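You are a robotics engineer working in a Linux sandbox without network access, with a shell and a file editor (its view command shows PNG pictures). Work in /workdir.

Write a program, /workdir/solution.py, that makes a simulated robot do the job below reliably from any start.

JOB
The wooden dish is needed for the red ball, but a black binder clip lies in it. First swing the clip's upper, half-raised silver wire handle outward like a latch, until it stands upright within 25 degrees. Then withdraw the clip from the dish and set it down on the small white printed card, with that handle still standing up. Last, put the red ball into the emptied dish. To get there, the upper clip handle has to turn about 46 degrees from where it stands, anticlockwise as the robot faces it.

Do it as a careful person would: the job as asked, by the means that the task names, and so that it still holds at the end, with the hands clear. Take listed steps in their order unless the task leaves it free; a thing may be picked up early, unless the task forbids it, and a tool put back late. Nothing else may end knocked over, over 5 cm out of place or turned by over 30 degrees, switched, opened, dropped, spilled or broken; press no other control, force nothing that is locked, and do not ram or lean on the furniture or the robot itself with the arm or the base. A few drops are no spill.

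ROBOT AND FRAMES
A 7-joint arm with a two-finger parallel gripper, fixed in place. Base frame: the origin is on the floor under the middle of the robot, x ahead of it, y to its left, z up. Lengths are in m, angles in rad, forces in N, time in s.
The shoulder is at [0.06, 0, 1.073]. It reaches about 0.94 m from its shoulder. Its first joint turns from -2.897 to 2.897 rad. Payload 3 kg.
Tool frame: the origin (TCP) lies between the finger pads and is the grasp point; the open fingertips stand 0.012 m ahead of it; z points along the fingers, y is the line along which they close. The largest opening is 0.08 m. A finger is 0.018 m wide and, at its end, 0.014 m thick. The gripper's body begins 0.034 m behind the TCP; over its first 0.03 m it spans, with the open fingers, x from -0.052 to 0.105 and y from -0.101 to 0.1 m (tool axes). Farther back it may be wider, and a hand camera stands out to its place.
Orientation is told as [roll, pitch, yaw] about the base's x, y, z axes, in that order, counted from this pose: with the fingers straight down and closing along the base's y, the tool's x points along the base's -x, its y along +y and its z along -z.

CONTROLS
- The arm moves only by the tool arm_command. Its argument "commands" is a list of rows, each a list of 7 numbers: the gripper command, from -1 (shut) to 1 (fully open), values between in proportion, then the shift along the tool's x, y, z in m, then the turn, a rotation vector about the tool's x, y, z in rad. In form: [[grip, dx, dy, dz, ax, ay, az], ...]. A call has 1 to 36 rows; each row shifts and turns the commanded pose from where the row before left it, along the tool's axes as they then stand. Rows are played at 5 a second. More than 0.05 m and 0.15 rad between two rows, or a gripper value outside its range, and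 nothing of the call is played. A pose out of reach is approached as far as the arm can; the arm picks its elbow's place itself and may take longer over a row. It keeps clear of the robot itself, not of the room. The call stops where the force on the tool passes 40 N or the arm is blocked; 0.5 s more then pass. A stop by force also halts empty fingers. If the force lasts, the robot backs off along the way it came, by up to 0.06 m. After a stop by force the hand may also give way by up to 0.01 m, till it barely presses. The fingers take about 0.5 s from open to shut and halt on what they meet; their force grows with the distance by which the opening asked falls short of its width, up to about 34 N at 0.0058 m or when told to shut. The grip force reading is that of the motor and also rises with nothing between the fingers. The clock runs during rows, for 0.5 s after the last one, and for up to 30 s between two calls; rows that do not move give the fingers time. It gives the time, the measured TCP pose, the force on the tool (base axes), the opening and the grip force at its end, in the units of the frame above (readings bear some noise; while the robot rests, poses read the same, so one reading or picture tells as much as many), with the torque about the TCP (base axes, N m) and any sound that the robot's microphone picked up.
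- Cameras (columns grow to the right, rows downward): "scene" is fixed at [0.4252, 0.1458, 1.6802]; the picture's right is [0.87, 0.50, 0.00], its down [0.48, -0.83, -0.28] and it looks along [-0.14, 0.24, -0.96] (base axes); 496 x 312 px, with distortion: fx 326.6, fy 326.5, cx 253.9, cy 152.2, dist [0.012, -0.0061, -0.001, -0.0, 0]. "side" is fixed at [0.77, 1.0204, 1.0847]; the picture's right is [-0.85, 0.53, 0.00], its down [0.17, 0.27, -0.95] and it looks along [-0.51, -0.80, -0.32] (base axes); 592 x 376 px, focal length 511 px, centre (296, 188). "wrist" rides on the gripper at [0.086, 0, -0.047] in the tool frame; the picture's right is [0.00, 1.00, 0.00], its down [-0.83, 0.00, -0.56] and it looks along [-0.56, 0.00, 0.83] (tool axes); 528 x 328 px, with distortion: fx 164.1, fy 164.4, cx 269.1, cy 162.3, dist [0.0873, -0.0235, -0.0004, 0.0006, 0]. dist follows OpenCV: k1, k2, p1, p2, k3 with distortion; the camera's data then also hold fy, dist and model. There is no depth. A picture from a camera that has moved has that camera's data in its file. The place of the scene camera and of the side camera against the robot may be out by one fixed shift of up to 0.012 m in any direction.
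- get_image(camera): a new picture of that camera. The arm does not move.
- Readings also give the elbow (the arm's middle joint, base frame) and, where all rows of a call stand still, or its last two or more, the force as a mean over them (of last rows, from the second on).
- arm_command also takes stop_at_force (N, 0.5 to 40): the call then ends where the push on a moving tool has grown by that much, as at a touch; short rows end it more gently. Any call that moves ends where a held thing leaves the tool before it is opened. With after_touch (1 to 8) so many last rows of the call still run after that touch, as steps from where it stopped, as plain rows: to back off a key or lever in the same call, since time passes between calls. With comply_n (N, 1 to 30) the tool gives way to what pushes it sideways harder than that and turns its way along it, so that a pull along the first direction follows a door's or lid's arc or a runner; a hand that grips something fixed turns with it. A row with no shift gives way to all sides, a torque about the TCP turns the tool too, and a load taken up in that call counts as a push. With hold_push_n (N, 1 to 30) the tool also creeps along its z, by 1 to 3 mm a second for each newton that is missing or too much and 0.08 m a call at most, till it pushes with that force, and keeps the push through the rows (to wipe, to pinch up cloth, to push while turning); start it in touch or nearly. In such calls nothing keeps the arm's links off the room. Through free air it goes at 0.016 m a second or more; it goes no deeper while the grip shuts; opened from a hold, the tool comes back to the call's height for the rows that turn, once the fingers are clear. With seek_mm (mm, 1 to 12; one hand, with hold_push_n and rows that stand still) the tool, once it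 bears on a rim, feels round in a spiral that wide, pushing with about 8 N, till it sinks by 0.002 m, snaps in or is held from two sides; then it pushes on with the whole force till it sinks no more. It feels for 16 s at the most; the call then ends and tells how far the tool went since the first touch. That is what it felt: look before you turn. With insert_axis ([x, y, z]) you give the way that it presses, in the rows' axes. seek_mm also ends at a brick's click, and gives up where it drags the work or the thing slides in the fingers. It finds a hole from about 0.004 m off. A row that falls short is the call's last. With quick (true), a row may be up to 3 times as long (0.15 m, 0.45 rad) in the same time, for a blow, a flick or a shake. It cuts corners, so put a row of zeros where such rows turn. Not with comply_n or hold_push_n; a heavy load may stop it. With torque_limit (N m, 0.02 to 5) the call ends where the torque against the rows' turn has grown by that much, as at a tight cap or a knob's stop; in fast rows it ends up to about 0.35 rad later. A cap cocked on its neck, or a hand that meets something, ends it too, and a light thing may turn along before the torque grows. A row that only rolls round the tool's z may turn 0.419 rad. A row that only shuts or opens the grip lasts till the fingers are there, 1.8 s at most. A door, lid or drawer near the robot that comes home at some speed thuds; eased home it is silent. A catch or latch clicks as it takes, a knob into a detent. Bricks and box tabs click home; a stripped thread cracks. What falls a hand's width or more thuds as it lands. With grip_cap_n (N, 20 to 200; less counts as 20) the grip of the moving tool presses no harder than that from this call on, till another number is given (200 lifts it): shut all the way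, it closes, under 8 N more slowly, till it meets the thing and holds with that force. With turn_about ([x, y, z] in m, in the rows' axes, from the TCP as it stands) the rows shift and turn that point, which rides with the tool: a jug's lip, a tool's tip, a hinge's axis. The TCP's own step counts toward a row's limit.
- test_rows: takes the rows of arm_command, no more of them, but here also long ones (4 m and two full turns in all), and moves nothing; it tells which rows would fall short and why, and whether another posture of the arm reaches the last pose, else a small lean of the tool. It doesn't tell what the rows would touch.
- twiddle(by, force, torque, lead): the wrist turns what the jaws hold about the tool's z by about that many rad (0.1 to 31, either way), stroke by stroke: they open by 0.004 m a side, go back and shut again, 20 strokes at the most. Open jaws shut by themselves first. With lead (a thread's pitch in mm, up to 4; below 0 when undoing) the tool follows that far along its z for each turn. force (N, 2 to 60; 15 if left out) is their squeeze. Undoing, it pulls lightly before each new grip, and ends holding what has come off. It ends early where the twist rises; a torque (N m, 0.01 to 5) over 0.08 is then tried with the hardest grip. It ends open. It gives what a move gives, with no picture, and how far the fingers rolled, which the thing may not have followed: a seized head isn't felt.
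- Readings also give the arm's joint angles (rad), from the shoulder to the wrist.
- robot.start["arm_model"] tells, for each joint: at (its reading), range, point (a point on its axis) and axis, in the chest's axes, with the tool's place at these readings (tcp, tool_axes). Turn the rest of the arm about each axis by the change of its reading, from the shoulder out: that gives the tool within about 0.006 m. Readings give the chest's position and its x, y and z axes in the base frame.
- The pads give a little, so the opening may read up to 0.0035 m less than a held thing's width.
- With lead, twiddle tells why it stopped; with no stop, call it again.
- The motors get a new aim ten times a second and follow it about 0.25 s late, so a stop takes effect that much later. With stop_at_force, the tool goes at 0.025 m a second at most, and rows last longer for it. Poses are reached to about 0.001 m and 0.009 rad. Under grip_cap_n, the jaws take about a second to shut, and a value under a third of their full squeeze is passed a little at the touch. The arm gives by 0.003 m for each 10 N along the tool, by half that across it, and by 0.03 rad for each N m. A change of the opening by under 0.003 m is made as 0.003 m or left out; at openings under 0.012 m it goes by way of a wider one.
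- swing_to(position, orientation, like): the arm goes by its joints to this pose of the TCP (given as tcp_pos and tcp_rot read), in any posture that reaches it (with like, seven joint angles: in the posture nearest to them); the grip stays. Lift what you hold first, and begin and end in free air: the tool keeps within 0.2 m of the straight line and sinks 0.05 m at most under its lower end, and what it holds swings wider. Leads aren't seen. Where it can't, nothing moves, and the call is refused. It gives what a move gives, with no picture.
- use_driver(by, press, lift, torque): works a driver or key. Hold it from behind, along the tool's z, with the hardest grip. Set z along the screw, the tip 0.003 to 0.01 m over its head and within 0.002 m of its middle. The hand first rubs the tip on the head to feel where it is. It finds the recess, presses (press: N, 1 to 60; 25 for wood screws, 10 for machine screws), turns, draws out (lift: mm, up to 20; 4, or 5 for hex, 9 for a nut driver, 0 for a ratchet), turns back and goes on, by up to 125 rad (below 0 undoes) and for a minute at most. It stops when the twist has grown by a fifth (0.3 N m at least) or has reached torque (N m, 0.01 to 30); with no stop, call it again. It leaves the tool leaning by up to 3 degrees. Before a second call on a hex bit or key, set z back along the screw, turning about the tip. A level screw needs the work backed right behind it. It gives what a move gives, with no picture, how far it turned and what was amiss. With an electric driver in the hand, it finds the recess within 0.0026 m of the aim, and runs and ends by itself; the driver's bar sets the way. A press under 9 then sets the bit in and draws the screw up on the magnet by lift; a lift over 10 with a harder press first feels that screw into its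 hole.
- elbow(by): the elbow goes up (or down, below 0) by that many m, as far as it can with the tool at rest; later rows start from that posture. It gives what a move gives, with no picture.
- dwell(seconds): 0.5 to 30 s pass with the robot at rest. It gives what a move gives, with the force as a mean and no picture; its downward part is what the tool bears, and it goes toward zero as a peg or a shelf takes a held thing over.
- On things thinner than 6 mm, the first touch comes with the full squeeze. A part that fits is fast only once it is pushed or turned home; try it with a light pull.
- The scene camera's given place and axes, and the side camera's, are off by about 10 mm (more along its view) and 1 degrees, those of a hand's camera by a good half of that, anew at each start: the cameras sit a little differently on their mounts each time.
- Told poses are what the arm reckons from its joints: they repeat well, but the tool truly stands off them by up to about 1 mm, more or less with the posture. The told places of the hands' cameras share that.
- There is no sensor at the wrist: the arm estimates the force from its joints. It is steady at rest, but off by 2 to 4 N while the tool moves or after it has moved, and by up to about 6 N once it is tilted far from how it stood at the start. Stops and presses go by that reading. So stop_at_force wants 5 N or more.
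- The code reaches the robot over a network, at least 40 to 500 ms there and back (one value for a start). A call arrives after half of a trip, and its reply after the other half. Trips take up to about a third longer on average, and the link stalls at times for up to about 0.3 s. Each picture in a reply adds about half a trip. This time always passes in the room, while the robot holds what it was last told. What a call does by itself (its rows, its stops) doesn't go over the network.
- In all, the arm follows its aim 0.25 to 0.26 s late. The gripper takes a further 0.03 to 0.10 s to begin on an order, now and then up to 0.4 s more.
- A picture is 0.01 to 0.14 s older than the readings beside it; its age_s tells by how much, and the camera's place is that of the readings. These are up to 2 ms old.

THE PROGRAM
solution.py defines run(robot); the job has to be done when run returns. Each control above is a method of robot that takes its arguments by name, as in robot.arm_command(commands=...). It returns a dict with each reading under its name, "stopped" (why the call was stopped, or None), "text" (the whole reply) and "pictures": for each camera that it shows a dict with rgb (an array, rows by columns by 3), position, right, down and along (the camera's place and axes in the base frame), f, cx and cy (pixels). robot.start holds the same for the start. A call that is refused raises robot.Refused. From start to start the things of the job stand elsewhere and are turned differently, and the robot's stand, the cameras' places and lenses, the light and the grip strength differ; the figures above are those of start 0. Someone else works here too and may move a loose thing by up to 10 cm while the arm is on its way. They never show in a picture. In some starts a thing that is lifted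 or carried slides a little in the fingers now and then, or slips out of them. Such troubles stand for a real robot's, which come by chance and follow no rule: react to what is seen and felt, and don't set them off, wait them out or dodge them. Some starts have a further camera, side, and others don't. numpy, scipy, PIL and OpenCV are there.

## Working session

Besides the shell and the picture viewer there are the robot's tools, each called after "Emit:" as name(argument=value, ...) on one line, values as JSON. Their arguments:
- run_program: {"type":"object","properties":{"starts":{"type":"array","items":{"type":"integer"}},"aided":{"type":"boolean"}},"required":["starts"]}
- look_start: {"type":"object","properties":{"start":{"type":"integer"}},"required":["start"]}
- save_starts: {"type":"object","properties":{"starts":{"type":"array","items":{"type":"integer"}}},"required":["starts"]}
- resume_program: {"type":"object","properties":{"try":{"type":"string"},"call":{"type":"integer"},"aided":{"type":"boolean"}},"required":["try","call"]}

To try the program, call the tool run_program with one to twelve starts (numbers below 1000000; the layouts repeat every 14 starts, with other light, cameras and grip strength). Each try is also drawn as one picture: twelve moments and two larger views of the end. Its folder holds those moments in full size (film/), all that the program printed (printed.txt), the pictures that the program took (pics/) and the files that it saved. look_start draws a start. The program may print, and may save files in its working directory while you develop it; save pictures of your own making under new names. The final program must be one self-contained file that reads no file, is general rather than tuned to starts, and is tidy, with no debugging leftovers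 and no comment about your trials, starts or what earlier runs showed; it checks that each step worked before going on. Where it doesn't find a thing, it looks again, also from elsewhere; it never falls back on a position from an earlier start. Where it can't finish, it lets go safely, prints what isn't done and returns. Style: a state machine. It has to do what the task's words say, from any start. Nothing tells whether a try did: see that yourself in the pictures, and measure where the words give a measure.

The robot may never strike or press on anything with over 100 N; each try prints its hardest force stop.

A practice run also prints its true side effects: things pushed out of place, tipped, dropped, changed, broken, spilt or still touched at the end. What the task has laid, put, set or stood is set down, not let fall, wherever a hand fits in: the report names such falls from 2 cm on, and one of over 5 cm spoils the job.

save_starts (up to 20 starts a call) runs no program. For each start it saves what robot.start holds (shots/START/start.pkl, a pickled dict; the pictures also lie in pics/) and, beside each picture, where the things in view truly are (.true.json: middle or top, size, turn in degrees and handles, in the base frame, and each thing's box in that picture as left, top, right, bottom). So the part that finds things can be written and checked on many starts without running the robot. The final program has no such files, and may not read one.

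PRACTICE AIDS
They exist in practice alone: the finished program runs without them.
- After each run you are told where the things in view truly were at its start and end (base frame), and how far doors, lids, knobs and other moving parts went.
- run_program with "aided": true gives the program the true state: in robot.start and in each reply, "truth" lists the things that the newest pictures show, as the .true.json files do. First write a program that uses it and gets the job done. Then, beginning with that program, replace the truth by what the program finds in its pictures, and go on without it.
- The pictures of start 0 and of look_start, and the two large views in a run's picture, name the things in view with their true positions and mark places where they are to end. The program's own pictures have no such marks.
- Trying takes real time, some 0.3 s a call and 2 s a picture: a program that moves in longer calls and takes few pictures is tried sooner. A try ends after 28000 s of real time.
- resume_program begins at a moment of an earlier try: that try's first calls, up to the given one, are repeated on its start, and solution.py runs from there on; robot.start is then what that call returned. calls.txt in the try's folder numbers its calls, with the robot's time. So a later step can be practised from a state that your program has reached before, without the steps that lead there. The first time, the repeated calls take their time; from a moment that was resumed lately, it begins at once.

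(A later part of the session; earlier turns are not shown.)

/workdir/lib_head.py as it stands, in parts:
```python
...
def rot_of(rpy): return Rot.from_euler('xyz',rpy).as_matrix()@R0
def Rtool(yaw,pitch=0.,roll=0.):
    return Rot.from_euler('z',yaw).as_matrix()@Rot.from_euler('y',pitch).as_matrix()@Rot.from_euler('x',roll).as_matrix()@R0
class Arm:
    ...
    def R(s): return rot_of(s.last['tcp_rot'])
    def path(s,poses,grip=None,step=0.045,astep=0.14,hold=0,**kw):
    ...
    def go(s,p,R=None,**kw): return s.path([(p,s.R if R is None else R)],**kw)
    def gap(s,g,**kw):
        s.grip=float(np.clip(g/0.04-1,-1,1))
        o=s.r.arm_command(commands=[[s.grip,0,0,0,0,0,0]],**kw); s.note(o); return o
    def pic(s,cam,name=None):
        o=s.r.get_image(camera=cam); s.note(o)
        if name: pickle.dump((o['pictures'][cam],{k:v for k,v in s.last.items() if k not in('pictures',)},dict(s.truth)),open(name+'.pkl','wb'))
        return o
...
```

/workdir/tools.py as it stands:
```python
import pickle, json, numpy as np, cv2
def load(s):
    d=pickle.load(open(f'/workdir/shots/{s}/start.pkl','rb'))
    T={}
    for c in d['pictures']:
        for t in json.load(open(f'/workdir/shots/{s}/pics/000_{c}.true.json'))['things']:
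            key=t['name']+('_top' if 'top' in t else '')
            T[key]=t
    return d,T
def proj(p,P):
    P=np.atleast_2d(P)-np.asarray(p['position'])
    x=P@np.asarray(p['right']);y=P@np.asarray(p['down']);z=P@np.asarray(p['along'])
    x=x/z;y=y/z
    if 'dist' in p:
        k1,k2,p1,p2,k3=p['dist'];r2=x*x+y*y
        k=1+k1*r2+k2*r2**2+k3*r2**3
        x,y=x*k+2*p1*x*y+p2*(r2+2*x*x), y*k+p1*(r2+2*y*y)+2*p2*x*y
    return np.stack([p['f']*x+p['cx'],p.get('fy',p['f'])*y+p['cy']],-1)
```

View /workdir/pics/z.png

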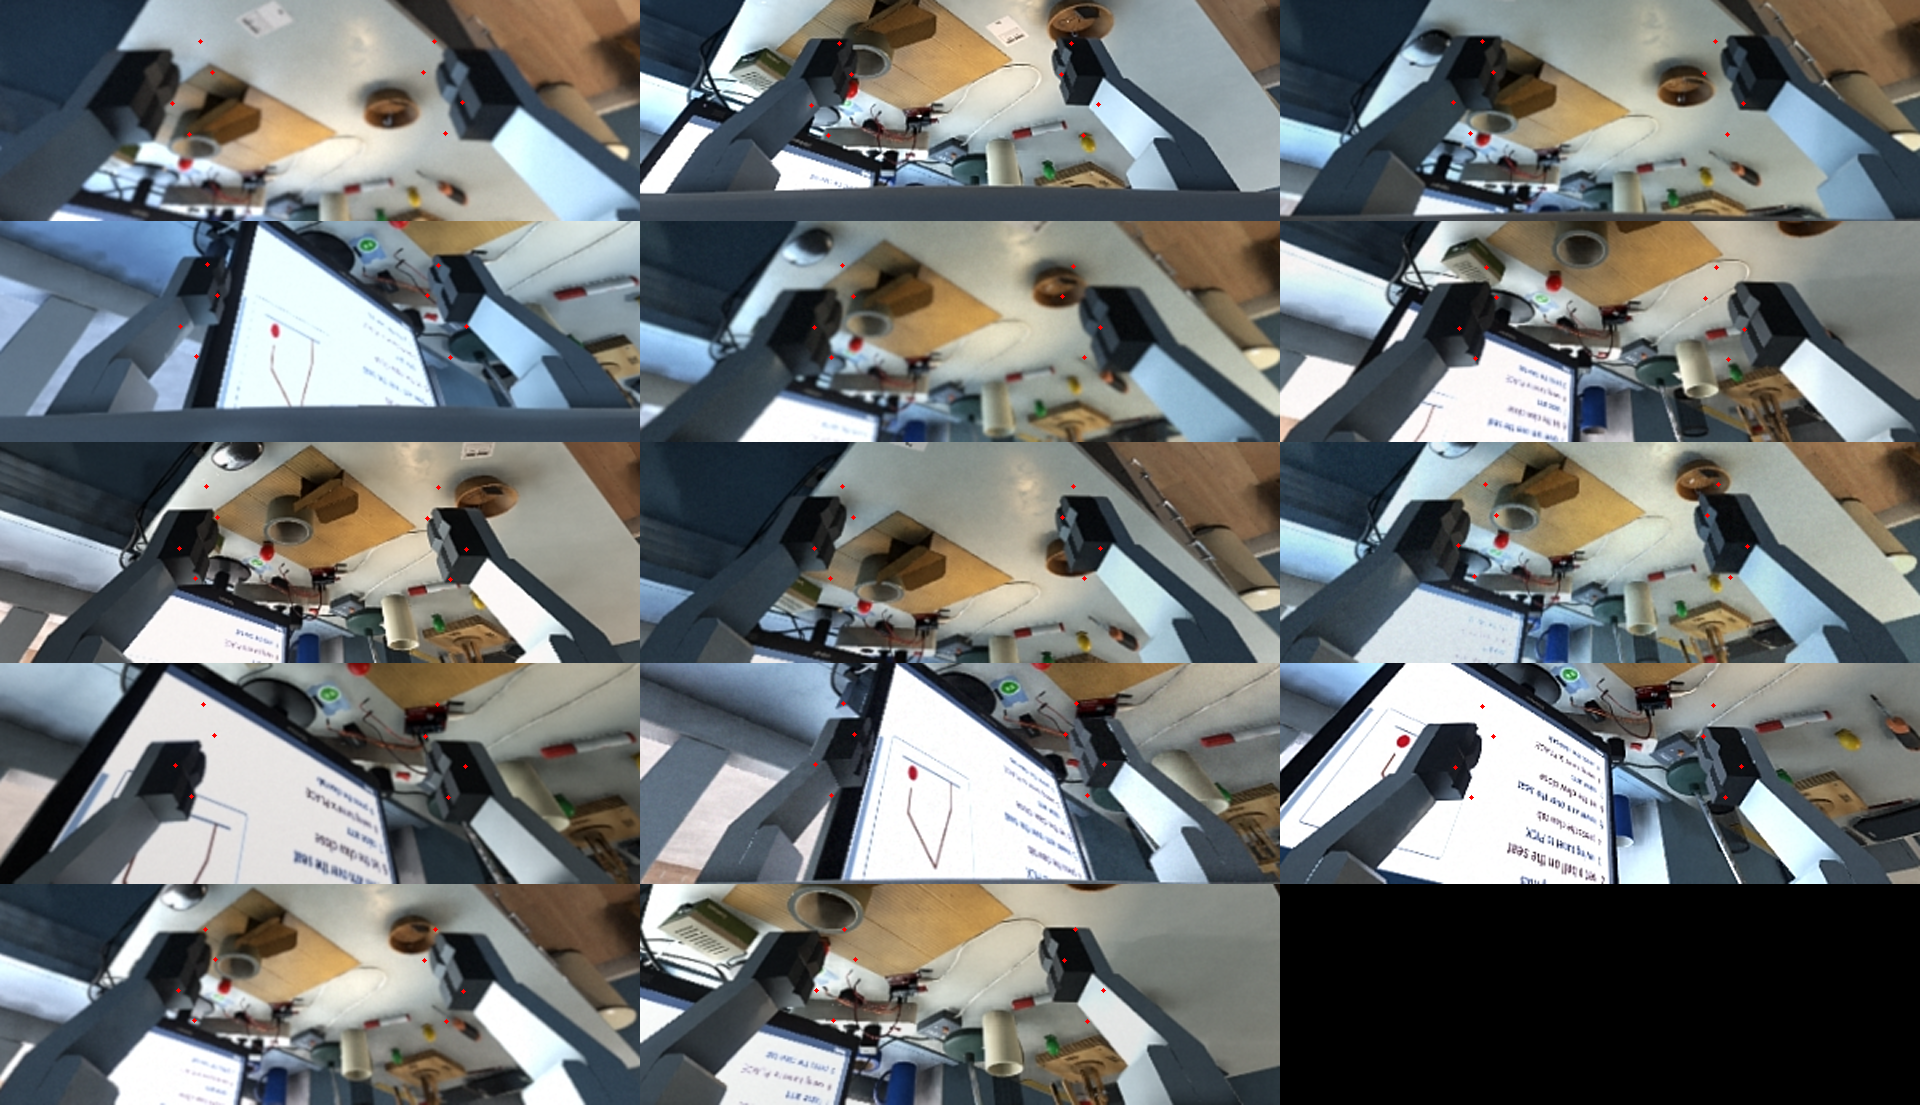

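```bash
cd /workdir; python3 -c "
from tools import *
from lib_head import *
np.set_printoptions(suppress=True,precision=4)
for n in ['v0','v1','v2','v3','g0','g1','g2','g3','g4']:
    p,d,T=pickle.load(open(f'runs/002_start0/{n}.pkl','rb')); R=rot_of(d['tcp_rot'])
    C=np.stack([p['right'],p['down'],p['along']],1)
    print(n,R.T@(p['position']-d['tcp_pos']),(p['position']-d['tcp_pos'])-R@[0.086,0,-0.0477],R.T@p['along'],R.T@p['right'],p['age_s'],d['time'], p['position'])
"; cat runs/002_start0/pics/008_wrist.json
```

```text
v0 [ 0.0845  0.0003 -0.0476] [ 0.0015  0.0003 -0.0001] [-0.562   0.002   0.8272] [ 0.0009  1.     -0.0018] 0.125 3.7 [0.3758 0.6299 0.9225]
v1 [ 0.0855  0.0006 -0.0478] [0.0008 0.     0.0001] [-0.5617  0.0023  0.8272] [ 0.0001  1.     -0.0027] 0.121 5.5 [0.4003 0.6899 0.8613]
v2 [ 0.0849 -0.0001 -0.0474] [ 0.0008  0.0007 -0.0003] [-0.5642  0.0006  0.8257] [-0.0007  1.     -0.0011] 0.099 8.6 [0.4004 0.5683 0.8603]
v3 [ 0.0863 -0.0013 -0.048 ] [0.0011 0.0007 0.0003] [-0.5624 -0.0016  0.8269] [-0.0011  1.      0.0012] 0.11 11.6 [0.5209 0.5686 0.8624]
g0 [ 0.0863 -0.0012 -0.0478] [ 0.0011  0.0006 -0.    ] [-0.5631 -0.0009  0.8265] [0.0014 1.     0.0022] 0.122 14.7 [0.5375 0.552  0.7882]
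g1 [ 0.086  -0.001  -0.0482] [0.0009 0.0006 0.0005] [-0.5625 -0.0014  0.8269] [-0.0002  1.      0.0014] 0.128 16.0 [0.5381 0.5521 0.7878]
g2 [ 0.0866 -0.0013 -0.0475] [0.0013 0.0005 0.0001] [-0.5634 -0.0007  0.8262] [-0.0009  1.      0.0003] 0.109 21.6 [0.4988 0.5908 0.8623]
g3 [ 0.0862 -0.0009 -0.0476] [ 0.0008  0.0005 -0.0001] [-0.5634 -0.0024  0.8261] [-0.0014  1.      0.0019] 0.109 23.1 [0.5139 0.5761 0.8852]
g4 [ 0.0865 -0.0014 -0.0476] [ 0.0013  0.0006 -0.0001] [-0.5636 -0.0007  0.8261] [0.0006 1.     0.0013] 0.131 27.5 [0.5146 0.5781 0.8755]
{"position": [0.4004, 0.5683, 0.8603], "right": [-0.7113, 0.7029, 0.0031], "down": [0.5817, 0.5861, 0.5642], "along": [0.3947, 0.4031, -0.8257], "f": 164.1, "cx": 269.1, "cy": 162.3, "fy": 164.4, "dist": [0.0873, -0.0235, -0.0004, 0.0006, 0], "model": "radial", "age_s": 0.099}
```

```bash
cd /workdir; cat > exp.py <<'EOF'
Z=np.array([0,0,1.])
def dirv(a): return np.array([np.cos(a),np.sin(a),0])
def lean(R,toward,ang): return Rot.from_rotvec(np.cross(Z,dirv(toward))*ang).as_matrix()@R
CAM=np.array([0.086,0,-0.0477]); ALONG=np.array([-0.5624,0,0.8269])
def view_pose(G,R,d,zmin):
    while True:
        p=G-R@ALONG*d-R@CAM
        if p[2]>=zmin: return p
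        d+=0.005
def run(robot):
    a=Arm(robot); T=a.truth; rad=np.radians
    def D(): return np.array(T['wooden dish_top']['top'])
    n=[0]
    def shot(tag,cam='wrist'):
        n[0]+=1; a.pic(cam,f'{n[0]:02d}_{tag}_{cam}')
        print(tag,a.last['time'],'q',a.last['joint angles'],'gap',a.last['finger_gap'],{k[:9]:(T[k].get('centre',T[k].get('top')),T[k].get('now',T[k].get('yaw')),T[k].get('tilt')) for k in ['upper clip handle','binder clip','wooden dish_top','white card','red ball'] if k in T})
    shot('start','scene')
    az=np.arctan2(D()[1],D()[0]-0.06)
    a.go(D()-0.15*dirv(az)+0.24*Z,Rtool(az),hold=1); shot('far')
    for i,(dy,pit,back,d) in enumerate([(0,0,0,0.2),(90,20,15,0.16),(80,0,0,0.14),(0,0,15,0.14),(0,0,0,0.14),(-80,0,20,0.15),(-90,0,0,0.14),(-90,25,0,0.15)]):
        R=lean(Rtool(az+rad(dy),rad(pit)),az+np.pi,rad(back))
        p=view_pose(D()+0.02*Z,R,d,0.825)
        a.go(p,R,hold=1); shot(f'dish{i}')
        if np.linalg.norm(a.p-p)>0.003: print('SHORT',a.p-p)
    for attempt in range(3):
        h=T['upper clip handle']; piv=np.array(h['pivot']); yaw=rad(T['binder clip']['yaw']+90); u=dirv(yaw)
        def pose(ang,r=0.031):
            return piv+r*(np.cos(ang)*u+np.sin(ang)*Z), Rtool(yaw,rad(92)-ang)
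        a0=rad(h['now']+6); p,R=pose(a0)
        a.go(p-0.05*R[:,2],R,grip=-0.15,hold=1); shot('pre')
        if np.linalg.norm(np.array(T['upper clip handle']['pivot'])-piv)>0.003: continue
        a.go(p,R,step=0.01); shot('at')
        a.gap(0,grip_cap_n=20); shot('shut')
        if a.last['finger_gap']<0.01: a.gap(0.034); a.go(p-0.05*R[:,2],R); continue
        o=a.path([pose(x) for x in np.linspace(a0,rad(96),12)[1:]],hold=1); shot('swung')
        break
    a.gap(0.034); p,R=a.p,a.R
    a.go(p+0.045*Z,R,hold=1); shot('chk0')
    R2=Rtool(az); a.go(view_pose(D()+0.02*Z,R2,0.14,0.825),R2,hold=1,grip=1); shot('chk1')
    C=np.array(T['white card']['centre']); caz=np.arctan2(C[1],C[0]-0.06)
    R2=Rtool(caz); a.go(view_pose(C,R2,0.2,0.85),R2,hold=1); shot('card0')
    R2=Rtool(caz-1); a.go(view_pose(C,R2,0.16,0.83),R2,hold=1); shot('card1')
    for attempt in range(3):
        h=T['upper clip handle']; piv=np.array(h['pivot']); yaw=rad(T['binder clip']['yaw']+90); u=dirv(yaw)
        a0=rad(h['now']+6); p=piv+0.031*(np.cos(a0)*u+np.sin(a0)*Z); R=Rtool(yaw)
        a.go([p[0],p[1],0.84],R,grip=-0.15,hold=1); shot('pre2')
        if np.linalg.norm(np.array(T['upper clip handle']['pivot'])-piv)>0.003: continue
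        a.go(p,R,step=0.01); a.gap(0); shot('held')
        zf=piv[2]-0.003; off=R.T@(np.array(T['binder clip']['centre'])-a.p)
        o=a.go(p+(0.787-zf)*Z,R,step=0.01,hold=1); shot('lifted')
        if a.last['finger_gap']>0.01:
            C=np.array(T['white card']['centre']); R=Rtool(max(yaw,caz-1.7))
            q=C-R@off*[1,1,0]; q[2]=a.p[2]
            o=a.go(q,R,step=0.02,hold=1); shot('overcard')
        if a.last['finger_gap']<0.01:
            print('LOST CLIP'); a.go(a.p+0.05*Z,grip=1,hold=1); shot('lost'); shot('lost','scene')
            if T['binder clip']['tilt']>10: break
            continue
        C=np.array(T['white card']['centre']); q=C-R@off*[1,1,0]; q[2]=a.p[2]; a.go(q,R)
        q[2]=a.p[2]-(T['binder clip']['foot_top_z'][0]-0.7505)
        a.go(q,R,step=0.008,hold=1); shot('down'); a.gap(0.034)
        a.go(a.p+0.05*Z,hold=1); shot('placed0')
        R2=Rtool(max(yaw,caz-1.7)+np.pi/2); a.go(view_pose(C+0.015*Z,R2,0.13,0.825),R2,hold=1,grip=1); shot('placed1')
        break
    a.go([*a.p[:2],0.9]); 
    for attempt in range(4):
        B=np.array(T['red ball']['centre']); yaw=np.arctan2(*(B-D())[1::-1]); R=Rtool(yaw)
        a.go(view_pose(B,R,0.24,0.88),R,hold=1,grip=1); shot('ball0'); shot('ball','scene')
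        B=np.array(T['red ball']['centre'])
        a.go(B+0.06*Z,R,hold=1); shot('ball1')
        if np.linalg.norm(np.array(T['red ball']['centre'])-B)>0.003: continue
        a.go(B+0.002*Z,R,step=0.015,grip=0.4); a.gap(0); shot('ballheld')
        a.go([B[0],B[1],0.812],R,step=0.01,hold=1); shot('balllift')
        R=Rtool(az-1.2)
        if a.last['finger_gap']>0.01:
            a.go([*D()[:2],0.812],R,step=0.02,hold=1); shot('overdish')
        if a.last['finger_gap']<0.01:
            print('LOST BALL'); a.go(a.p+0.07*Z,grip=1,hold=10); shot('lost'); shot('lost','scene'); continue
        a.go([*D()[:2],0.812],R); a.go(D()+0.0195*Z,R,step=0.008); shot('balldown'); a.gap(0.042)
        a.go(D()+0.08*Z,R,hold=1); shot('done'); break
    print(robot.test_rows(commands=[[1,0,0,-0.05,0,0,0],[1,-0.5,0,0,0,0,0],[1,0,0,0,0,0,3]]))
EOF
cat lib_head.py exp.py > solution.py
```

```text
(no output)
```

Emit:
run_program(starts=[1,12], aided=true)

```text
start 1: the program ran to its end; ended at 82 s after 73 calls; force stops 0; side effects: none; picture: runs/003_start1/film.png
truly, at the start (base frame, m): upper clip handle middle [0.497, 0.662, 0.771], turned to 44.3 degrees (shut 0.0, open 145.0); binder clip middle [0.481, 0.679, 0.76], turned -135.0 degrees; white card middle [0.541, 0.555, 0.75], turned -52.0 degrees; red ball middle [0.687, 0.24, 0.773], turned -135.0 degrees; wooden dish top [0.495, 0.665, 0.754], turned -135.0 degrees; cardboard chute middle [0.459, 0.381, 0.792], turned -135.0 degrees; computer mouse middle [0.379, 0.223, 0.766], turned -143.0 degrees; left mouse button middle [0.404, 0.212, 0.774], slid to -0.0 (shut 0.0, open 0.001); right mouse button middle [0.383, 0.196, 0.774], slid to -0.0 (shut 0.0, open 0.001); binder clip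 jaw middle [0.481, 0.679, 0.761], turned to -0.0 degrees (shut 0.0, open 28.0); wooden dish middle [0.495, 0.665, 0.765], turned -135.0 degrees; lower clip handle middle [0.502, 0.657, 0.755], turned to 0.0 degrees (shut 0.0, open 176.0); duct tape roll middle [0.557, 0.3, 0.777], turned -135.0 degrees
truly, at the end (base frame, m): upper clip handle middle [0.548, 0.547, 0.773], turned to 86.1 degrees (shut 0.0, open 145.0); binder clip middle [0.541, 0.554, 0.758], turned -137.0 degrees; white card middle [0.541, 0.555, 0.75], turned -52.0 degrees; red ball middle [0.495, 0.665, 0.77], turned -81.0 degrees; wooden dish top [0.495, 0.665, 0.754], turned -135.0 degrees; wooden dish middle [0.495, 0.665, 0.765], turned -135.0 degrees; binder clip jaw middle [0.541, 0.554, 0.758], turned to -0.0 degrees (shut 0.0, open 28.0); lower clip handle middle [0.563, 0.532, 0.753], turned to -0.0 degrees (shut 0.0, open 176.0); cardboard chute middle [0.459, 0.381, 0.792], turned -135.0 degrees; white power cable middle [0.77, 0.544, 0.753]; cardboard sheet middle [0.605, 0.346, 0.751], turned -137.0 degrees; duct tape roll middle [0.557, 0.3, 0.777], turned -135.0 degrees; three-pin coupler middle [0.795, 0.422, 0.751], turned -95.0 degrees; lamp shade middle [0.757, 0.721, 1.127], turned to -0.0 degrees (shut 0.0, open -35.0); three-pin plug middle [0.794, 0.41, 0.751], turned -5.0 degrees; marker pen middle [0.891, 0.665, 0.759], turned -65.0 degrees
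truly, parts that move: upper clip handle turns from 0 (shut) to 145 (open) degrees: 44.3 at the start, 44.1 to 88 on the way, 86.1 at the end; left mouse button slides from 0 (shut) to 1 (open) mm: -0 at the start, -0 to -0 on the way, -0 at the end; right mouse button slides from 0 (shut) to 1 (open) mm: -0 at the start, -0 to -0 on the way, -0 at the end; binder clip jaw turns from 0 (shut) to 28 (open) degrees: -0 at the start, -0 to -0 on the way, -0 at the end; lower clip handle turns from 0 (shut) to 176 (open) degrees: 0 at the start, 0 to 0.1 on the way, -0 at the end; lamp shade turns from 0 (shut) to -35 (open) degrees: -0 at the start, -0 to -0 on the way, -0 at the end; monitor screen turns from 0 (shut) to 16 (open) degrees: -0 at the start, -0 to -0 on the way, -0 at the end
', 'centre': [0.548, 0.547, 0.773], 'handles': [[0.547, 0.548, 0.792]], 'moves': 'turns', 'axis': [-0.73, -0.69, 0.0], 'pivot': [0.55, 0.545, 0.754], 'now': 86.1, 'shut_open': [0.0, 145.0]}, {'name': 'binder clip', 'centre': [0.541, 0.554, 0.758], 'size': [0.032, 0.024, 0.013], 'yaw': -137.0, 'tilt': 2, 'foot_top_z': [0.75, 0.765]}, {'name': 'white card', 'centre': [0.541, 0.555, 0.75], 'size': [0.05, 0.072, 0.0], 'yaw': -52.0, 'tilt': 0, 'foot_top_z': [0.75, 0.751]}, {'name': 'red ball', 'centre': [0.495, 0.665, 0.77], 'size': [0.033, 0.033, 0.033], 'yaw': -81.0, 'tilt': 1, 'foot_top_z': [0.754, 0.787]}, {'name': 'wooden dish', 'top': [0.495, 0.665, 0.754], 'size': [0.056, 0.056], 'yaw': -135.0}, {'name': 'wooden dish', 'centre': [0.495, 0.665, 0.765], 'size': [0.104, 0.104, 0.029], 'yaw': -135.0, 'tilt': 0, 'foot_top_z': [0.75, 0.779]}, {'name': 'binder clip jaw', 'centre': [0.541, 0.554, 0.758], 'moves': 'turns', 'axis': [-0.73, -0.69, 0.0], 'pivot': [0.533, 0.563, 0.763], 'now': -0.0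, 'shut_open': [0.0, 28.0]}, {'name': 'lower clip handle', 'centre': [0.563, 0.532, 0.753], 'moves': 'turns', 'axis': [0.73, 0.69, 0.0], 'pivot': [0.55, 0.545, 0.752], 'now': -0.0, 'shut_open': [0.0, 176.0]}, {'name': 'cardboard chute', 'centre': [0.459, 0.381, 0.792], 'size': [0.105, 0.088, 0.078], 'yaw': -135.0, 'tilt': 0, 'foot_top_z': [0.753, 0.831]}, {'name': 'white power cable', 'centre': [0.77, 0.544, 0.753], 'corners': [[0.809, 0.428, 0.763], [0.971, 0.471, 0.761], [0.677, 0.636, 0.752], [0.643, 0.575, 0.752]], 'top_z': 0.763}, {'name': 'cardboard sheet', 'centre': [0.605, 0.346, 0.751], 'size': [0.337, 0.306, 0.003], 'yaw': -137.0, 'tilt': 0, 'foot_top_z': [0.75, 0.753]}, {'name': 'duct tape roll', 'centre': [0.557, 0.3, 0.777], 'size': [0.096, 0.096, 0.048], 'yaw': -135.0, 'tilt': 0, 'foot_top_z': [0.753, 0.801]}, {'name': 'three-pin coupler', 'centre': [0.795, 0.422, 0.751], 'size': [0.013, 0.008, 0.003], 'yaw': -95.0, 'tilt': 0, 'foot_top_z': [0.75, 0.753]}, {'name': 'lamp shade', 'centre': [0.757, 0.721, 1.127], 'handles': [[0.766, 0.742, 1.155]], 'moves': 'turns', 'axis': [-0.92, 0.39, 0.0], 'pivot': [0.773, 0.759, 1.177], 'now': -0.0, 'shut_open': [0.0, -35.0]}, {'name': 'three-pin plug', 'centre': [0.794, 0.41, 0.751], 'size': [0.008, 0.003, 0.02], 'yaw': -5.0, 'tilt': 90, 'foot_top_z': [0.75, 0.753]}, {'name': 'marker pen', 'centre': [0.891, 0.665, 0.759], 'size': [0.135, 0.02, 0.018], 'yaw': -65.0, 'tilt': 0, 'foot_top_z': [0.75, 0.768]}], 'pictures': {}}

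start 12: the program ran to its end; ended at 90 s after 73 calls; force stops 0; side effects: none; picture: runs/003_start12/film.png
truly, at the start (base frame, m): upper clip handle middle [0.391, 0.627, 0.771], turned to 44.3 degrees (shut 0.0, open 145.0); binder clip middle [0.375, 0.644, 0.76], turned -135.0 degrees; white card middle [0.047, 0.419, 0.75], turned 87.0 degrees; red ball middle [0.581, 0.205, 0.773], turned -135.0 degrees; wooden dish top [0.389, 0.629, 0.754], turned -135.0 degrees
truly, at the end (base frame, m): upper clip handle middle [0.056, 0.418, 0.772], turned to 90.1 degrees (shut 0.0, open 145.0); binder clip middle [0.046, 0.419, 0.757], turned -95.0 degrees; white card middle [0.047, 0.419, 0.75], turned 86.0 degrees; red ball middle [0.388, 0.629, 0.77], turned -76.0 degrees; wooden dish top [0.389, 0.629, 0.754], turned -135.0 degrees; wooden dish middle [0.389, 0.629, 0.765], turned -135.0 degrees; cardboard chute middle [0.353, 0.345, 0.792], turned -135.0 degrees; white power cable middle [0.664, 0.509, 0.753]; cardboard sheet middle [0.499, 0.311, 0.751], turned -137.0 degrees; duct tape roll middle [0.451, 0.264, 0.777], turned -135.0 degrees; lower clip handle middle [0.077, 0.416, 0.751], turned to 0.1 degrees (shut 0.0, open 176.0); three-pin coupler middle [0.689, 0.386, 0.751], turned -95.0 degrees; lamp shade middle [0.652, 0.686, 1.127], turned to -0.0 degrees (shut 0.0, open -35.0); three-pin plug middle [0.688, 0.375, 0.751], turned -5.0 degrees; marker pen middle [0.785, 0.629, 0.759], turned -65.0 degrees; binder clip jaw middle [0.046, 0.418, 0.758], turned to -0.0 degrees (shut 0.0, open 28.0)
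truly, parts that move: upper clip handle turns from 0 (shut) to 145 (open) degrees: 44.3 at the start, 44.1 to 90.5 on the way, 90.1 at the end; lower clip handle turns from 0 (shut) to 176 (open) degrees: 0 at the start, 0 to 0.1 on the way, 0.1 at the end; binder clip jaw turns from 0 (shut) to 28 (open) degrees: -0 at the start, -0 to -0 on the way, -0 at the end; left mouse button slides from 0 (shut) to 1 (open) mm: -0 at the start, -0 to -0 on the way, -0 at the end; right mouse button slides from 0 (shut) to 1 (open) mm: -0 at the start, -0 to -0 on the way, -0 at the end; lamp shade turns from 0 (shut) to -35 (open) degrees: -0 at the start, -0 to -0 on the way, -0 at the end; mouse wheel turns from 0 (shut) to 360 (open) degrees: 0 at the start, 0 to 0 on the way, 0 at the end; monitor screen turns from 0 (shut) to 16 (open) degrees: -0 at the start, -0 to -0 on the way, -0 at the end
e', 'centre': [0.056, 0.418, 0.772], 'handles': [[0.053, 0.418, 0.791]], 'moves': 'turns', 'axis': [-0.09, -1.0, 0.0], 'pivot': [0.058, 0.417, 0.753], 'now': 90.1, 'shut_open': [0.0, 145.0]}, {'name': 'binder clip', 'centre': [0.046, 0.419, 0.757], 'size': [0.032, 0.024, 0.013], 'yaw': -95.0, 'tilt': 0, 'foot_top_z': [0.75, 0.763]}, {'name': 'white card', 'centre': [0.047, 0.419, 0.75], 'size': [0.05, 0.072, 0.0], 'yaw': 86.0, 'tilt': 0, 'foot_top_z': [0.75, 0.751]}, {'name': 'red ball', 'centre': [0.388, 0.629, 0.77], 'size': [0.033, 0.033, 0.033], 'yaw': -76.0, 'tilt': 2, 'foot_top_z': [0.753, 0.788]}, {'name': 'wooden dish', 'top': [0.389, 0.629, 0.754], 'size': [0.056, 0.056], 'yaw': -135.0}, {'name': 'wooden dish', 'centre': [0.389, 0.629, 0.765], 'size': [0.104, 0.104, 0.029], 'yaw': -135.0, 'tilt': 0, 'foot_top_z': [0.75, 0.779]}, {'name': 'cardboard chute', 'centre': [0.353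, 0.345, 0.792], 'size': [0.105, 0.088, 0.078], 'yaw': -135.0, 'tilt': 0, 'foot_top_z': [0.753, 0.831]}, {'name': 'white power cable', 'centre': [0.664, 0.509, 0.753], 'corners': [[0.703, 0.392, 0.763], [0.865, 0.436, 0.761], [0.571, 0.601, 0.752], [0.537, 0.539, 0.752]], 'top_z': 0.763}, {'name': 'cardboard sheet', 'centre': [0.499, 0.311, 0.751], 'size': [0.337, 0.306, 0.003], 'yaw': -137.0, 'tilt': 0, 'foot_top_z': [0.75, 0.753]}, {'name': 'duct tape roll', 'centre': [0.451, 0.264, 0.777], 'size': [0.096, 0.096, 0.048], 'yaw': -135.0, 'tilt': 0, 'foot_top_z': [0.753, 0.801]}, {'name': 'lower clip handle', 'centre': [0.077, 0.416, 0.751], 'moves': 'turns', 'axis': [0.09, 1.0, 0.0], 'pivot': [0.058, 0.417, 0.751], 'now': 0.1, 'shut_open': [0.0, 176.0]}, {'name': 'three-pin coupler', 'centre': [0.689, 0.386, 0.751], 'size': [0.013, 0.008, 0.003], 'yaw': -95.0, 'tilt': 0, 'foot_top_z': [0.75, 0.753]}, {'name': 'lamp shade', 'centre': [0.652, 0.686, 1.127], 'handles': [[0.661, 0.707, 1.155]], 'moves': 'turns', 'axis': [-0.92, 0.39, 0.0], 'pivot': [0.668, 0.723, 1.177], 'now': -0.0, 'shut_open': [0.0, -35.0]}, {'name': 'three-pin plug', 'centre': [0.688, 0.375, 0.751], 'size': [0.008, 0.003, 0.02], 'yaw': -5.0, 'tilt': 90, 'foot_top_z': [0.75, 0.753]}, {'name': 'marker pen', 'centre': [0.785, 0.629, 0.759], 'size': [0.135, 0.02, 0.018], 'yaw': -65.0, 'tilt': 0, 'foot_top_z': [0.75, 0.768]}, {'name': 'binder clip jaw', 'centre': [0.046, 0.418, 0.758], 'moves': 'turns', 'axis': [-0.09, -1.0, 0.0], 'pivot': [0.034, 0.42, 0.763], 'now': -0.0, 'shut_open': [0.0, 28.0]}], 'pictures': {}}
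```

```bash
cd /workdir; for s in 1 12; do grep -v "^{" runs/003_start$s/printed.txt | grep -E "STOP|SHORT|LOST|^(dish|pre|at|shut|swung|held|lifted|overcard|down|ballheld|balldown)" | sed -e "s/, 'wooden.*//" | cut -c1-230 | head -22; done; grep "^{" runs/003_start1/printed.txt | cut -c1-700
```

```text
dish0 4.5 q [0.983, 0.913, 0.014, 1.133, -0.012, 1.098, 0.005] gap 0.0801 {'upper cli': ([0.497, 0.662, 0.771], 44.3, None), 'binder cl': ([0.481, 0.679, 0.76], -135.0, 0)
dish1 7.9 q [1.075, 0.885, 0.003, 1.356, -0.565, 0.752, -1.045] gap 0.0801 {'upper cli': ([0.497, 0.662, 0.771], 44.3, None), 'binder cl': ([0.481, 0.679, 0.76], -135.0, 0)
dish2 9.8 q [0.894, 1.164, 0.225, 0.826, -0.223, 1.166, -1.316] gap 0.0801 {'upper cli': ([0.497, 0.662, 0.771], 44.3, None), 'binder cl': ([0.481, 0.679, 0.76], -135.0, 0)
dish3 13.1 q [0.99, 0.902, 0.003, 1.368, -0.002, 0.614, -0.002] gap 0.0801 {'upper cli': ([0.497, 0.662, 0.771], 44.3, None), 'binder cl': ([0.481, 0.679, 0.76], -135.0, 0)
dish4 14.6 q [0.991, 1.22, 0.002, 0.705, -0.005, 1.216, 0.007] gap 0.0801 {'upper cli': ([0.497, 0.662, 0.771], 44.3, None), 'binder cl': ([0.481, 0.679, 0.76], -135.0, 0)
dish5 17.8 q [1.187, 0.841, -0.225, 1.534, 0.351, 0.445, 1.176] gap 0.0801 {'upper cli': ([0.497, 0.662, 0.771], 44.3, None), 'binder cl': ([0.481, 0.679, 0.76], -135.0, 0)
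dish6 19.5 q [1.121, 1.162, -0.29, 0.843, 0.288, 1.166, 1.468] gap 0.0801 {'upper cli': ([0.497, 0.662, 0.771], 44.3, None), 'binder cl': ([0.481, 0.679, 0.76], -135.0, 0)
dish7 21.5 q [0.866, 1.333, -0.059, 0.515, 0.499, 1.391, 1.312] gap 0.0801 {'upper cli': ([0.497, 0.662, 0.771], 44.3, None), 'binder cl': ([0.481, 0.679, 0.76], -135.0, 0)
pre 23.1 q [0.759, 1.162, 0.063, 0.958, 0.744, 1.141, 1.211] gap 0.0339 {'upper cli': ([0.497, 0.662, 0.771], 44.3, None), 'binder cl': ([0.481, 0.679, 0.76], -135.0, 0)
at 25.0 q [0.798, 1.265, 0.082, 0.869, 0.74, 1.11, 1.227] gap 0.0339 {'upper cli': ([0.497, 0.662, 0.771], 44.3, None), 'binder cl': ([0.481, 0.679, 0.76], -135.0, 0)
shut 26.8 q [0.798, 1.264, 0.082, 0.871, 0.742, 1.11, 1.227] gap 0.0162 {'upper cli': ([0.497, 0.662, 0.771], 44.1, None), 'binder cl': ([0.48, 0.679, 0.76], -136.0, 0)
swung 30.0 q [1.143, 1.339, -0.328, 0.656, 0.278, 1.192, 1.742] gap 0.0162 {'upper cli': ([0.487, 0.672, 0.775], 87.9, None), 'binder cl': ([0.48, 0.68, 0.76], -136.0, 0)
pre2 42.7 q [1.183, 1.203, -0.393, 0.794, 0.391, 1.203, 1.686] gap 0.0339 {'upper cli': ([0.487, 0.672, 0.775], 87.8, None), 'binder cl': ([0.48, 0.68, 0.76], -136.0, 0)
held 46.2 q [1.166, 1.3, -0.372, 0.742, 0.394, 1.143, 1.698] gap 0.0162 {'upper cli': ([0.487, 0.672, 0.775], 88.0, None), 'binder cl': ([0.48, 0.68, 0.761], -137.0, 0)
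lifted 48.0 q [1.169, 1.234, -0.372, 0.782, 0.389, 1.175, 1.682] gap 0.0162 {'upper cli': ([0.488, 0.672, 0.808], 88.0, None), 'binder cl': ([0.48, 0.679, 0.793], -136.0, 1)
overcard 50.5 q [1.159, 0.942, -0.428, 1.361, 0.431, 0.934, 1.433] gap 0.0162 {'upper cli': ([0.548, 0.547, 0.809], 87.9, None), 'binder cl': ([0.541, 0.554, 0.794], -137.0, 0)
down 53.4 q [1.147, 1.002, -0.407, 1.351, 0.442, 0.869, 1.429] gap 0.0162 {'upper cli': ([0.548, 0.547, 0.773], 86.1, None), 'binder cl': ([0.541, 0.554, 0.757], -137.0, 2)
ballheld 69.2 q [0.785, 0.874, -0.469, 1.662, 0.532, 0.738, 1.204] gap 0.0316 {'upper cli': ([0.548, 0.547, 0.773], 86.1, None), 'binder cl': ([0.541, 0.554, 0.758], -137.0, 2)
balldown 79.6 q [1.1, 1.309, -0.25, 0.74, 0.271, 1.115, 1.119] gap 0.0316 {'upper cli': ([0.548, 0.547, 0.773], 86.1, None), 'binder cl': ([0.541, 0.554, 0.758], -137.0, 2)
dish0 4.7 q [0.763, 0.653, 0.384, 1.655, -0.298, 0.894, 0.182] gap 0.0801 {'upper cli': ([0.391, 0.627, 0.771], 44.3, None), 'binder cl': ([0.375, 0.644, 0.76], -135.0, 0)
dish1 8.1 q [0.85, 0.684, 0.365, 1.756, -0.972, 0.719, -0.757] gap 0.0801 {'upper cli': ([0.391, 0.627, 0.771], 44.3, None), 'binder cl': ([0.375, 0.644, 0.76], -135.0, 0)
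dish2 10.0 q [0.656, 0.873, 0.562, 1.496, -0.536, 0.929, -1.101] gap 0.0801 {'upper cli': ([0.391, 0.627, 0.771], 44.3, None), 'binder cl': ([0.375, 0.644, 0.76], -135.0, 0)
dish3 13.3 q [0.836, 0.686, 0.258, 1.805, -0.356, 0.428, 0.237] gap 0.0801 {'upper cli': ([0.391, 0.627, 0.771], 44.3, None), 'binder cl': ([0.375, 0.644, 0.76], -135.0, 0)
dish4 14.8 q [0.859, 0.822, 0.293, 1.477, -0.283, 0.885, 0.152] gap 0.0801 {'upper cli': ([0.391, 0.627, 0.771], 44.3, None), 'binder cl': ([0.375, 0.644, 0.76], -135.0, 0)
dish5 18.1 q [1.093, 0.613, -0.005, 1.941, 0.017, 0.237, 1.384] gap 0.0801 {'upper cli': ([0.391, 0.627, 0.771], 44.3, None), 'binder cl': ([0.375, 0.644, 0.76], -135.0, 0)
dish6 19.7 q [1.122, 0.775, -0.052, 1.52, 0.047, 0.85, 1.534] gap 0.0801 {'upper cli': ([0.391, 0.627, 0.771], 44.3, None), 'binder cl': ([0.375, 0.644, 0.76], -135.0, 0)
dish7 21.6 q [0.815, 0.829, 0.178, 1.449, 0.365, 0.972, 1.196] gap 0.0801 {'upper cli': ([0.391, 0.627, 0.771], 44.3, None), 'binder cl': ([0.375, 0.644, 0.76], -135.0, 0)
pre 23.5 q [0.63, 0.838, 0.326, 1.613, 0.709, 0.801, 1.11] gap 0.0336 {'upper cli': ([0.391, 0.627, 0.771], 44.3, None), 'binder cl': ([0.375, 0.644, 0.76], -135.0, 0)
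at 25.4 q [0.681, 0.93, 0.337, 1.559, 0.714, 0.74, 1.114] gap 0.0336 {'upper cli': ([0.391, 0.627, 0.771], 44.3, None), 'binder cl': ([0.375, 0.644, 0.76], -135.0, 0)
shut 27.1 q [0.681, 0.93, 0.337, 1.559, 0.714, 0.738, 1.112] gap 0.0161 {'upper cli': ([0.391, 0.627, 0.772], 44.1, None), 'binder cl': ([0.374, 0.644, 0.761], -134.0, 0)
swung 30.4 q [1.276, 0.906, -0.201, 1.456, 0.127, 0.815, 1.843] gap 0.0161 {'upper cli': ([0.382, 0.637, 0.775], 89.9, None), 'binder cl': ([0.374, 0.644, 0.761], -134.0, 0)
pre2 45.7 q [1.094, 0.791, 0.014, 1.497, -0.017, 0.859, 1.881] gap 0.0336 {'upper cli': ([0.381, 0.637, 0.775], 89.9, None), 'binder cl': ([0.374, 0.644, 0.76], -134.0, 0)
held 49.2 q [1.091, 0.883, 0.016, 1.475, -0.012, 0.785, 1.88] gap 0.0161 {'upper cli': ([0.382, 0.637, 0.776], 90.5, None), 'binder cl': ([0.375, 0.644, 0.761], -134.0, 0)
lifted 51.1 q [1.1, 0.82, 0.01, 1.496, -0.017, 0.827, 1.888] gap 0.0161 {'upper cli': ([0.38, 0.637, 0.807], 90.4, None), 'binder cl': ([0.373, 0.644, 0.792], -134.0, 0)
overcard 56.2 q [1.311, 0.183, 0.236, 2.665, -0.155, 0.3, 1.784] gap 0.0161 {'upper cli': ([0.057, 0.417, 0.806], 90.2, None), 'binder cl': ([0.048, 0.418, 0.791], -95.0, 0)
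down 59.1 q [1.354, 0.298, 0.176, 2.639, -0.225, 0.213, 1.843] gap 0.0161 {'upper cli': ([0.056, 0.418, 0.773], 90.1, None), 'binder cl': ([0.046, 0.419, 0.758], -95.0, 0)
ballheld 76.3 q [0.354, 0.56, 0.017, 2.154, -0.021, 0.428, 1.539] gap 0.0318 {'upper cli': ([0.056, 0.418, 0.772], 90.1, None), 'binder cl': ([0.046, 0.419, 0.757], -95.0, 0)
balldown 86.9 q [0.881, 0.922, 0.253, 1.485, -0.293, 0.77, 1.363] gap 0.0318 {'upper cli': ([0.056, 0.418, 0.772], 90.1, None), 'binder cl': ([0.046, 0.419, 0.757], -95.0, 0)
{'stopped': None, 'text': 'would fall short: row 2, 3 (row 2: the arm is stretched; short by 0.467 m and 0.0 rad; no clear posture reaches the last pose from here)', 'would fall short': 'row 2, 3 (row 2: the arm is stretched; short by 0.467 m and 0.0 rad; no clear posture reaches the last pose from here)', 'truth': [{'name': 'upper clip handle', 'centre': [0.548, 0.547, 0.773], 'handles': [[0.547, 0.548, 0.792]], 'moves': 'turns', 'axis': [-0.73, -0.69, 0.0], 'pivot': [0.55, 0.545, 0.754], 'now': 86.1, 'shut_open': [0.0, 145.0]}, {'name': 'binder clip', 'centre': [0.541, 0.554, 0.758], 'size': [0.032, 0.024, 0.013], 'yaw': -137.0, 'tilt': 2, 'foot_top_z': [0.75, 0.765]}, {'name': 'white card
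```

```bash
cd /workdir; cat >> tools.py <<'EOF'
import glob,os
def sheet(ims,cols,path='/workdir/pics/z.png',scale=1.0,labels=None):
    ims=[np.ascontiguousarray(i[:,:,::-1]) if i.ndim==3 else cv2.cvtColor(i,cv2.COLOR_GRAY2BGR) for i in ims]
    h=max(i.shape[0] for i in ims); w=max(i.shape[1] for i in ims)
    ims=[cv2.copyMakeBorder(i,0,h-i.shape[0],0,w-i.shape[1],0) for i in ims]
    if scale!=1: ims=[cv2.resize(i,None,fx=scale,fy=scale,interpolation=cv2.INTER_CUBIC if scale>1 else cv2.INTER_AREA) for i in ims]
    if labels:
        for i,l in zip(ims,labels): cv2.putText(i,str(l),(3,14),0,0.5,(0,255,255),1)
    while len(ims)%cols: ims.append(ims[0]*0)
    cv2.imwrite(path,np.vstack([np.hstack(ims[i:i+cols]) for i in range(0,len(ims),cols)]))
EOF
python3 -c "
from tools import *
fs=sorted(glob.glob('runs/003_start1/*wrist.pkl'))
sheet([pickle.load(open(f,'rb'))[0]['rgb'] for f in fs],6,scale=0.6,labels=[os.path.basename(f)[:-10] for f in fs])
"
```

```text
(no output)
```

View /workdir/pics/z.png

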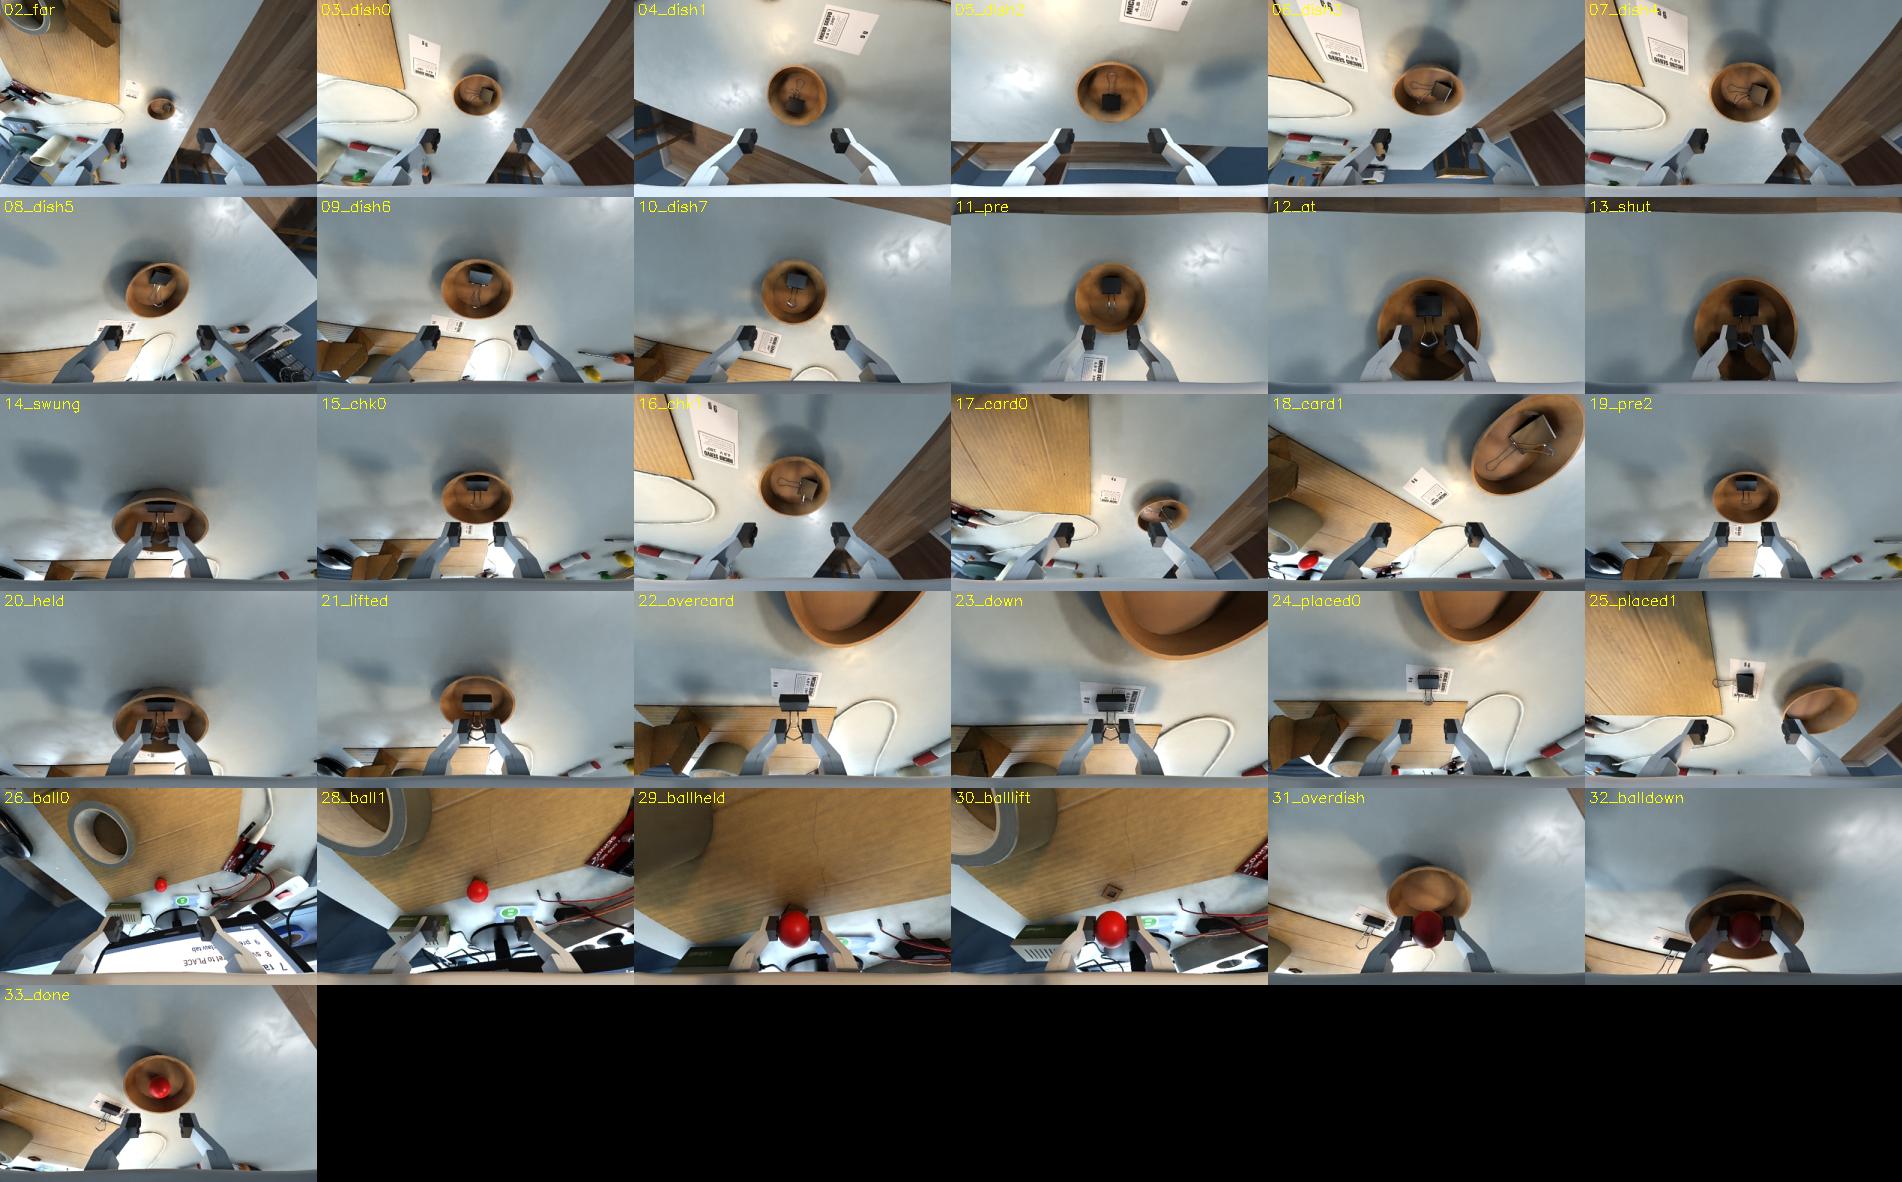

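```bash
cd /workdir; python3 - <<'EOF'
s=open('exp.py').read()
s=s.replace("    print(robot.test_rows(commands=[[1,0,0,-0.05,0,0,0],[1,-0.5,0,0,0,0,0],[1,0,0,0,0,0,3]]))\n","")
s=s.replace("        print(tag,a.last['time']","        log(tag,a.last['time']")
s=s.replace("Z=np.array([0,0,1.])","Z=np.array([0,0,1.])\ndef log(*a): print(*a,file=open('log.txt','a'))")
s=s.replace("0.812","0.818")
open('exp.py','w').write(s)
EOF
cat lib_head.py exp.py > solution.py
```

```text
(no output)
```

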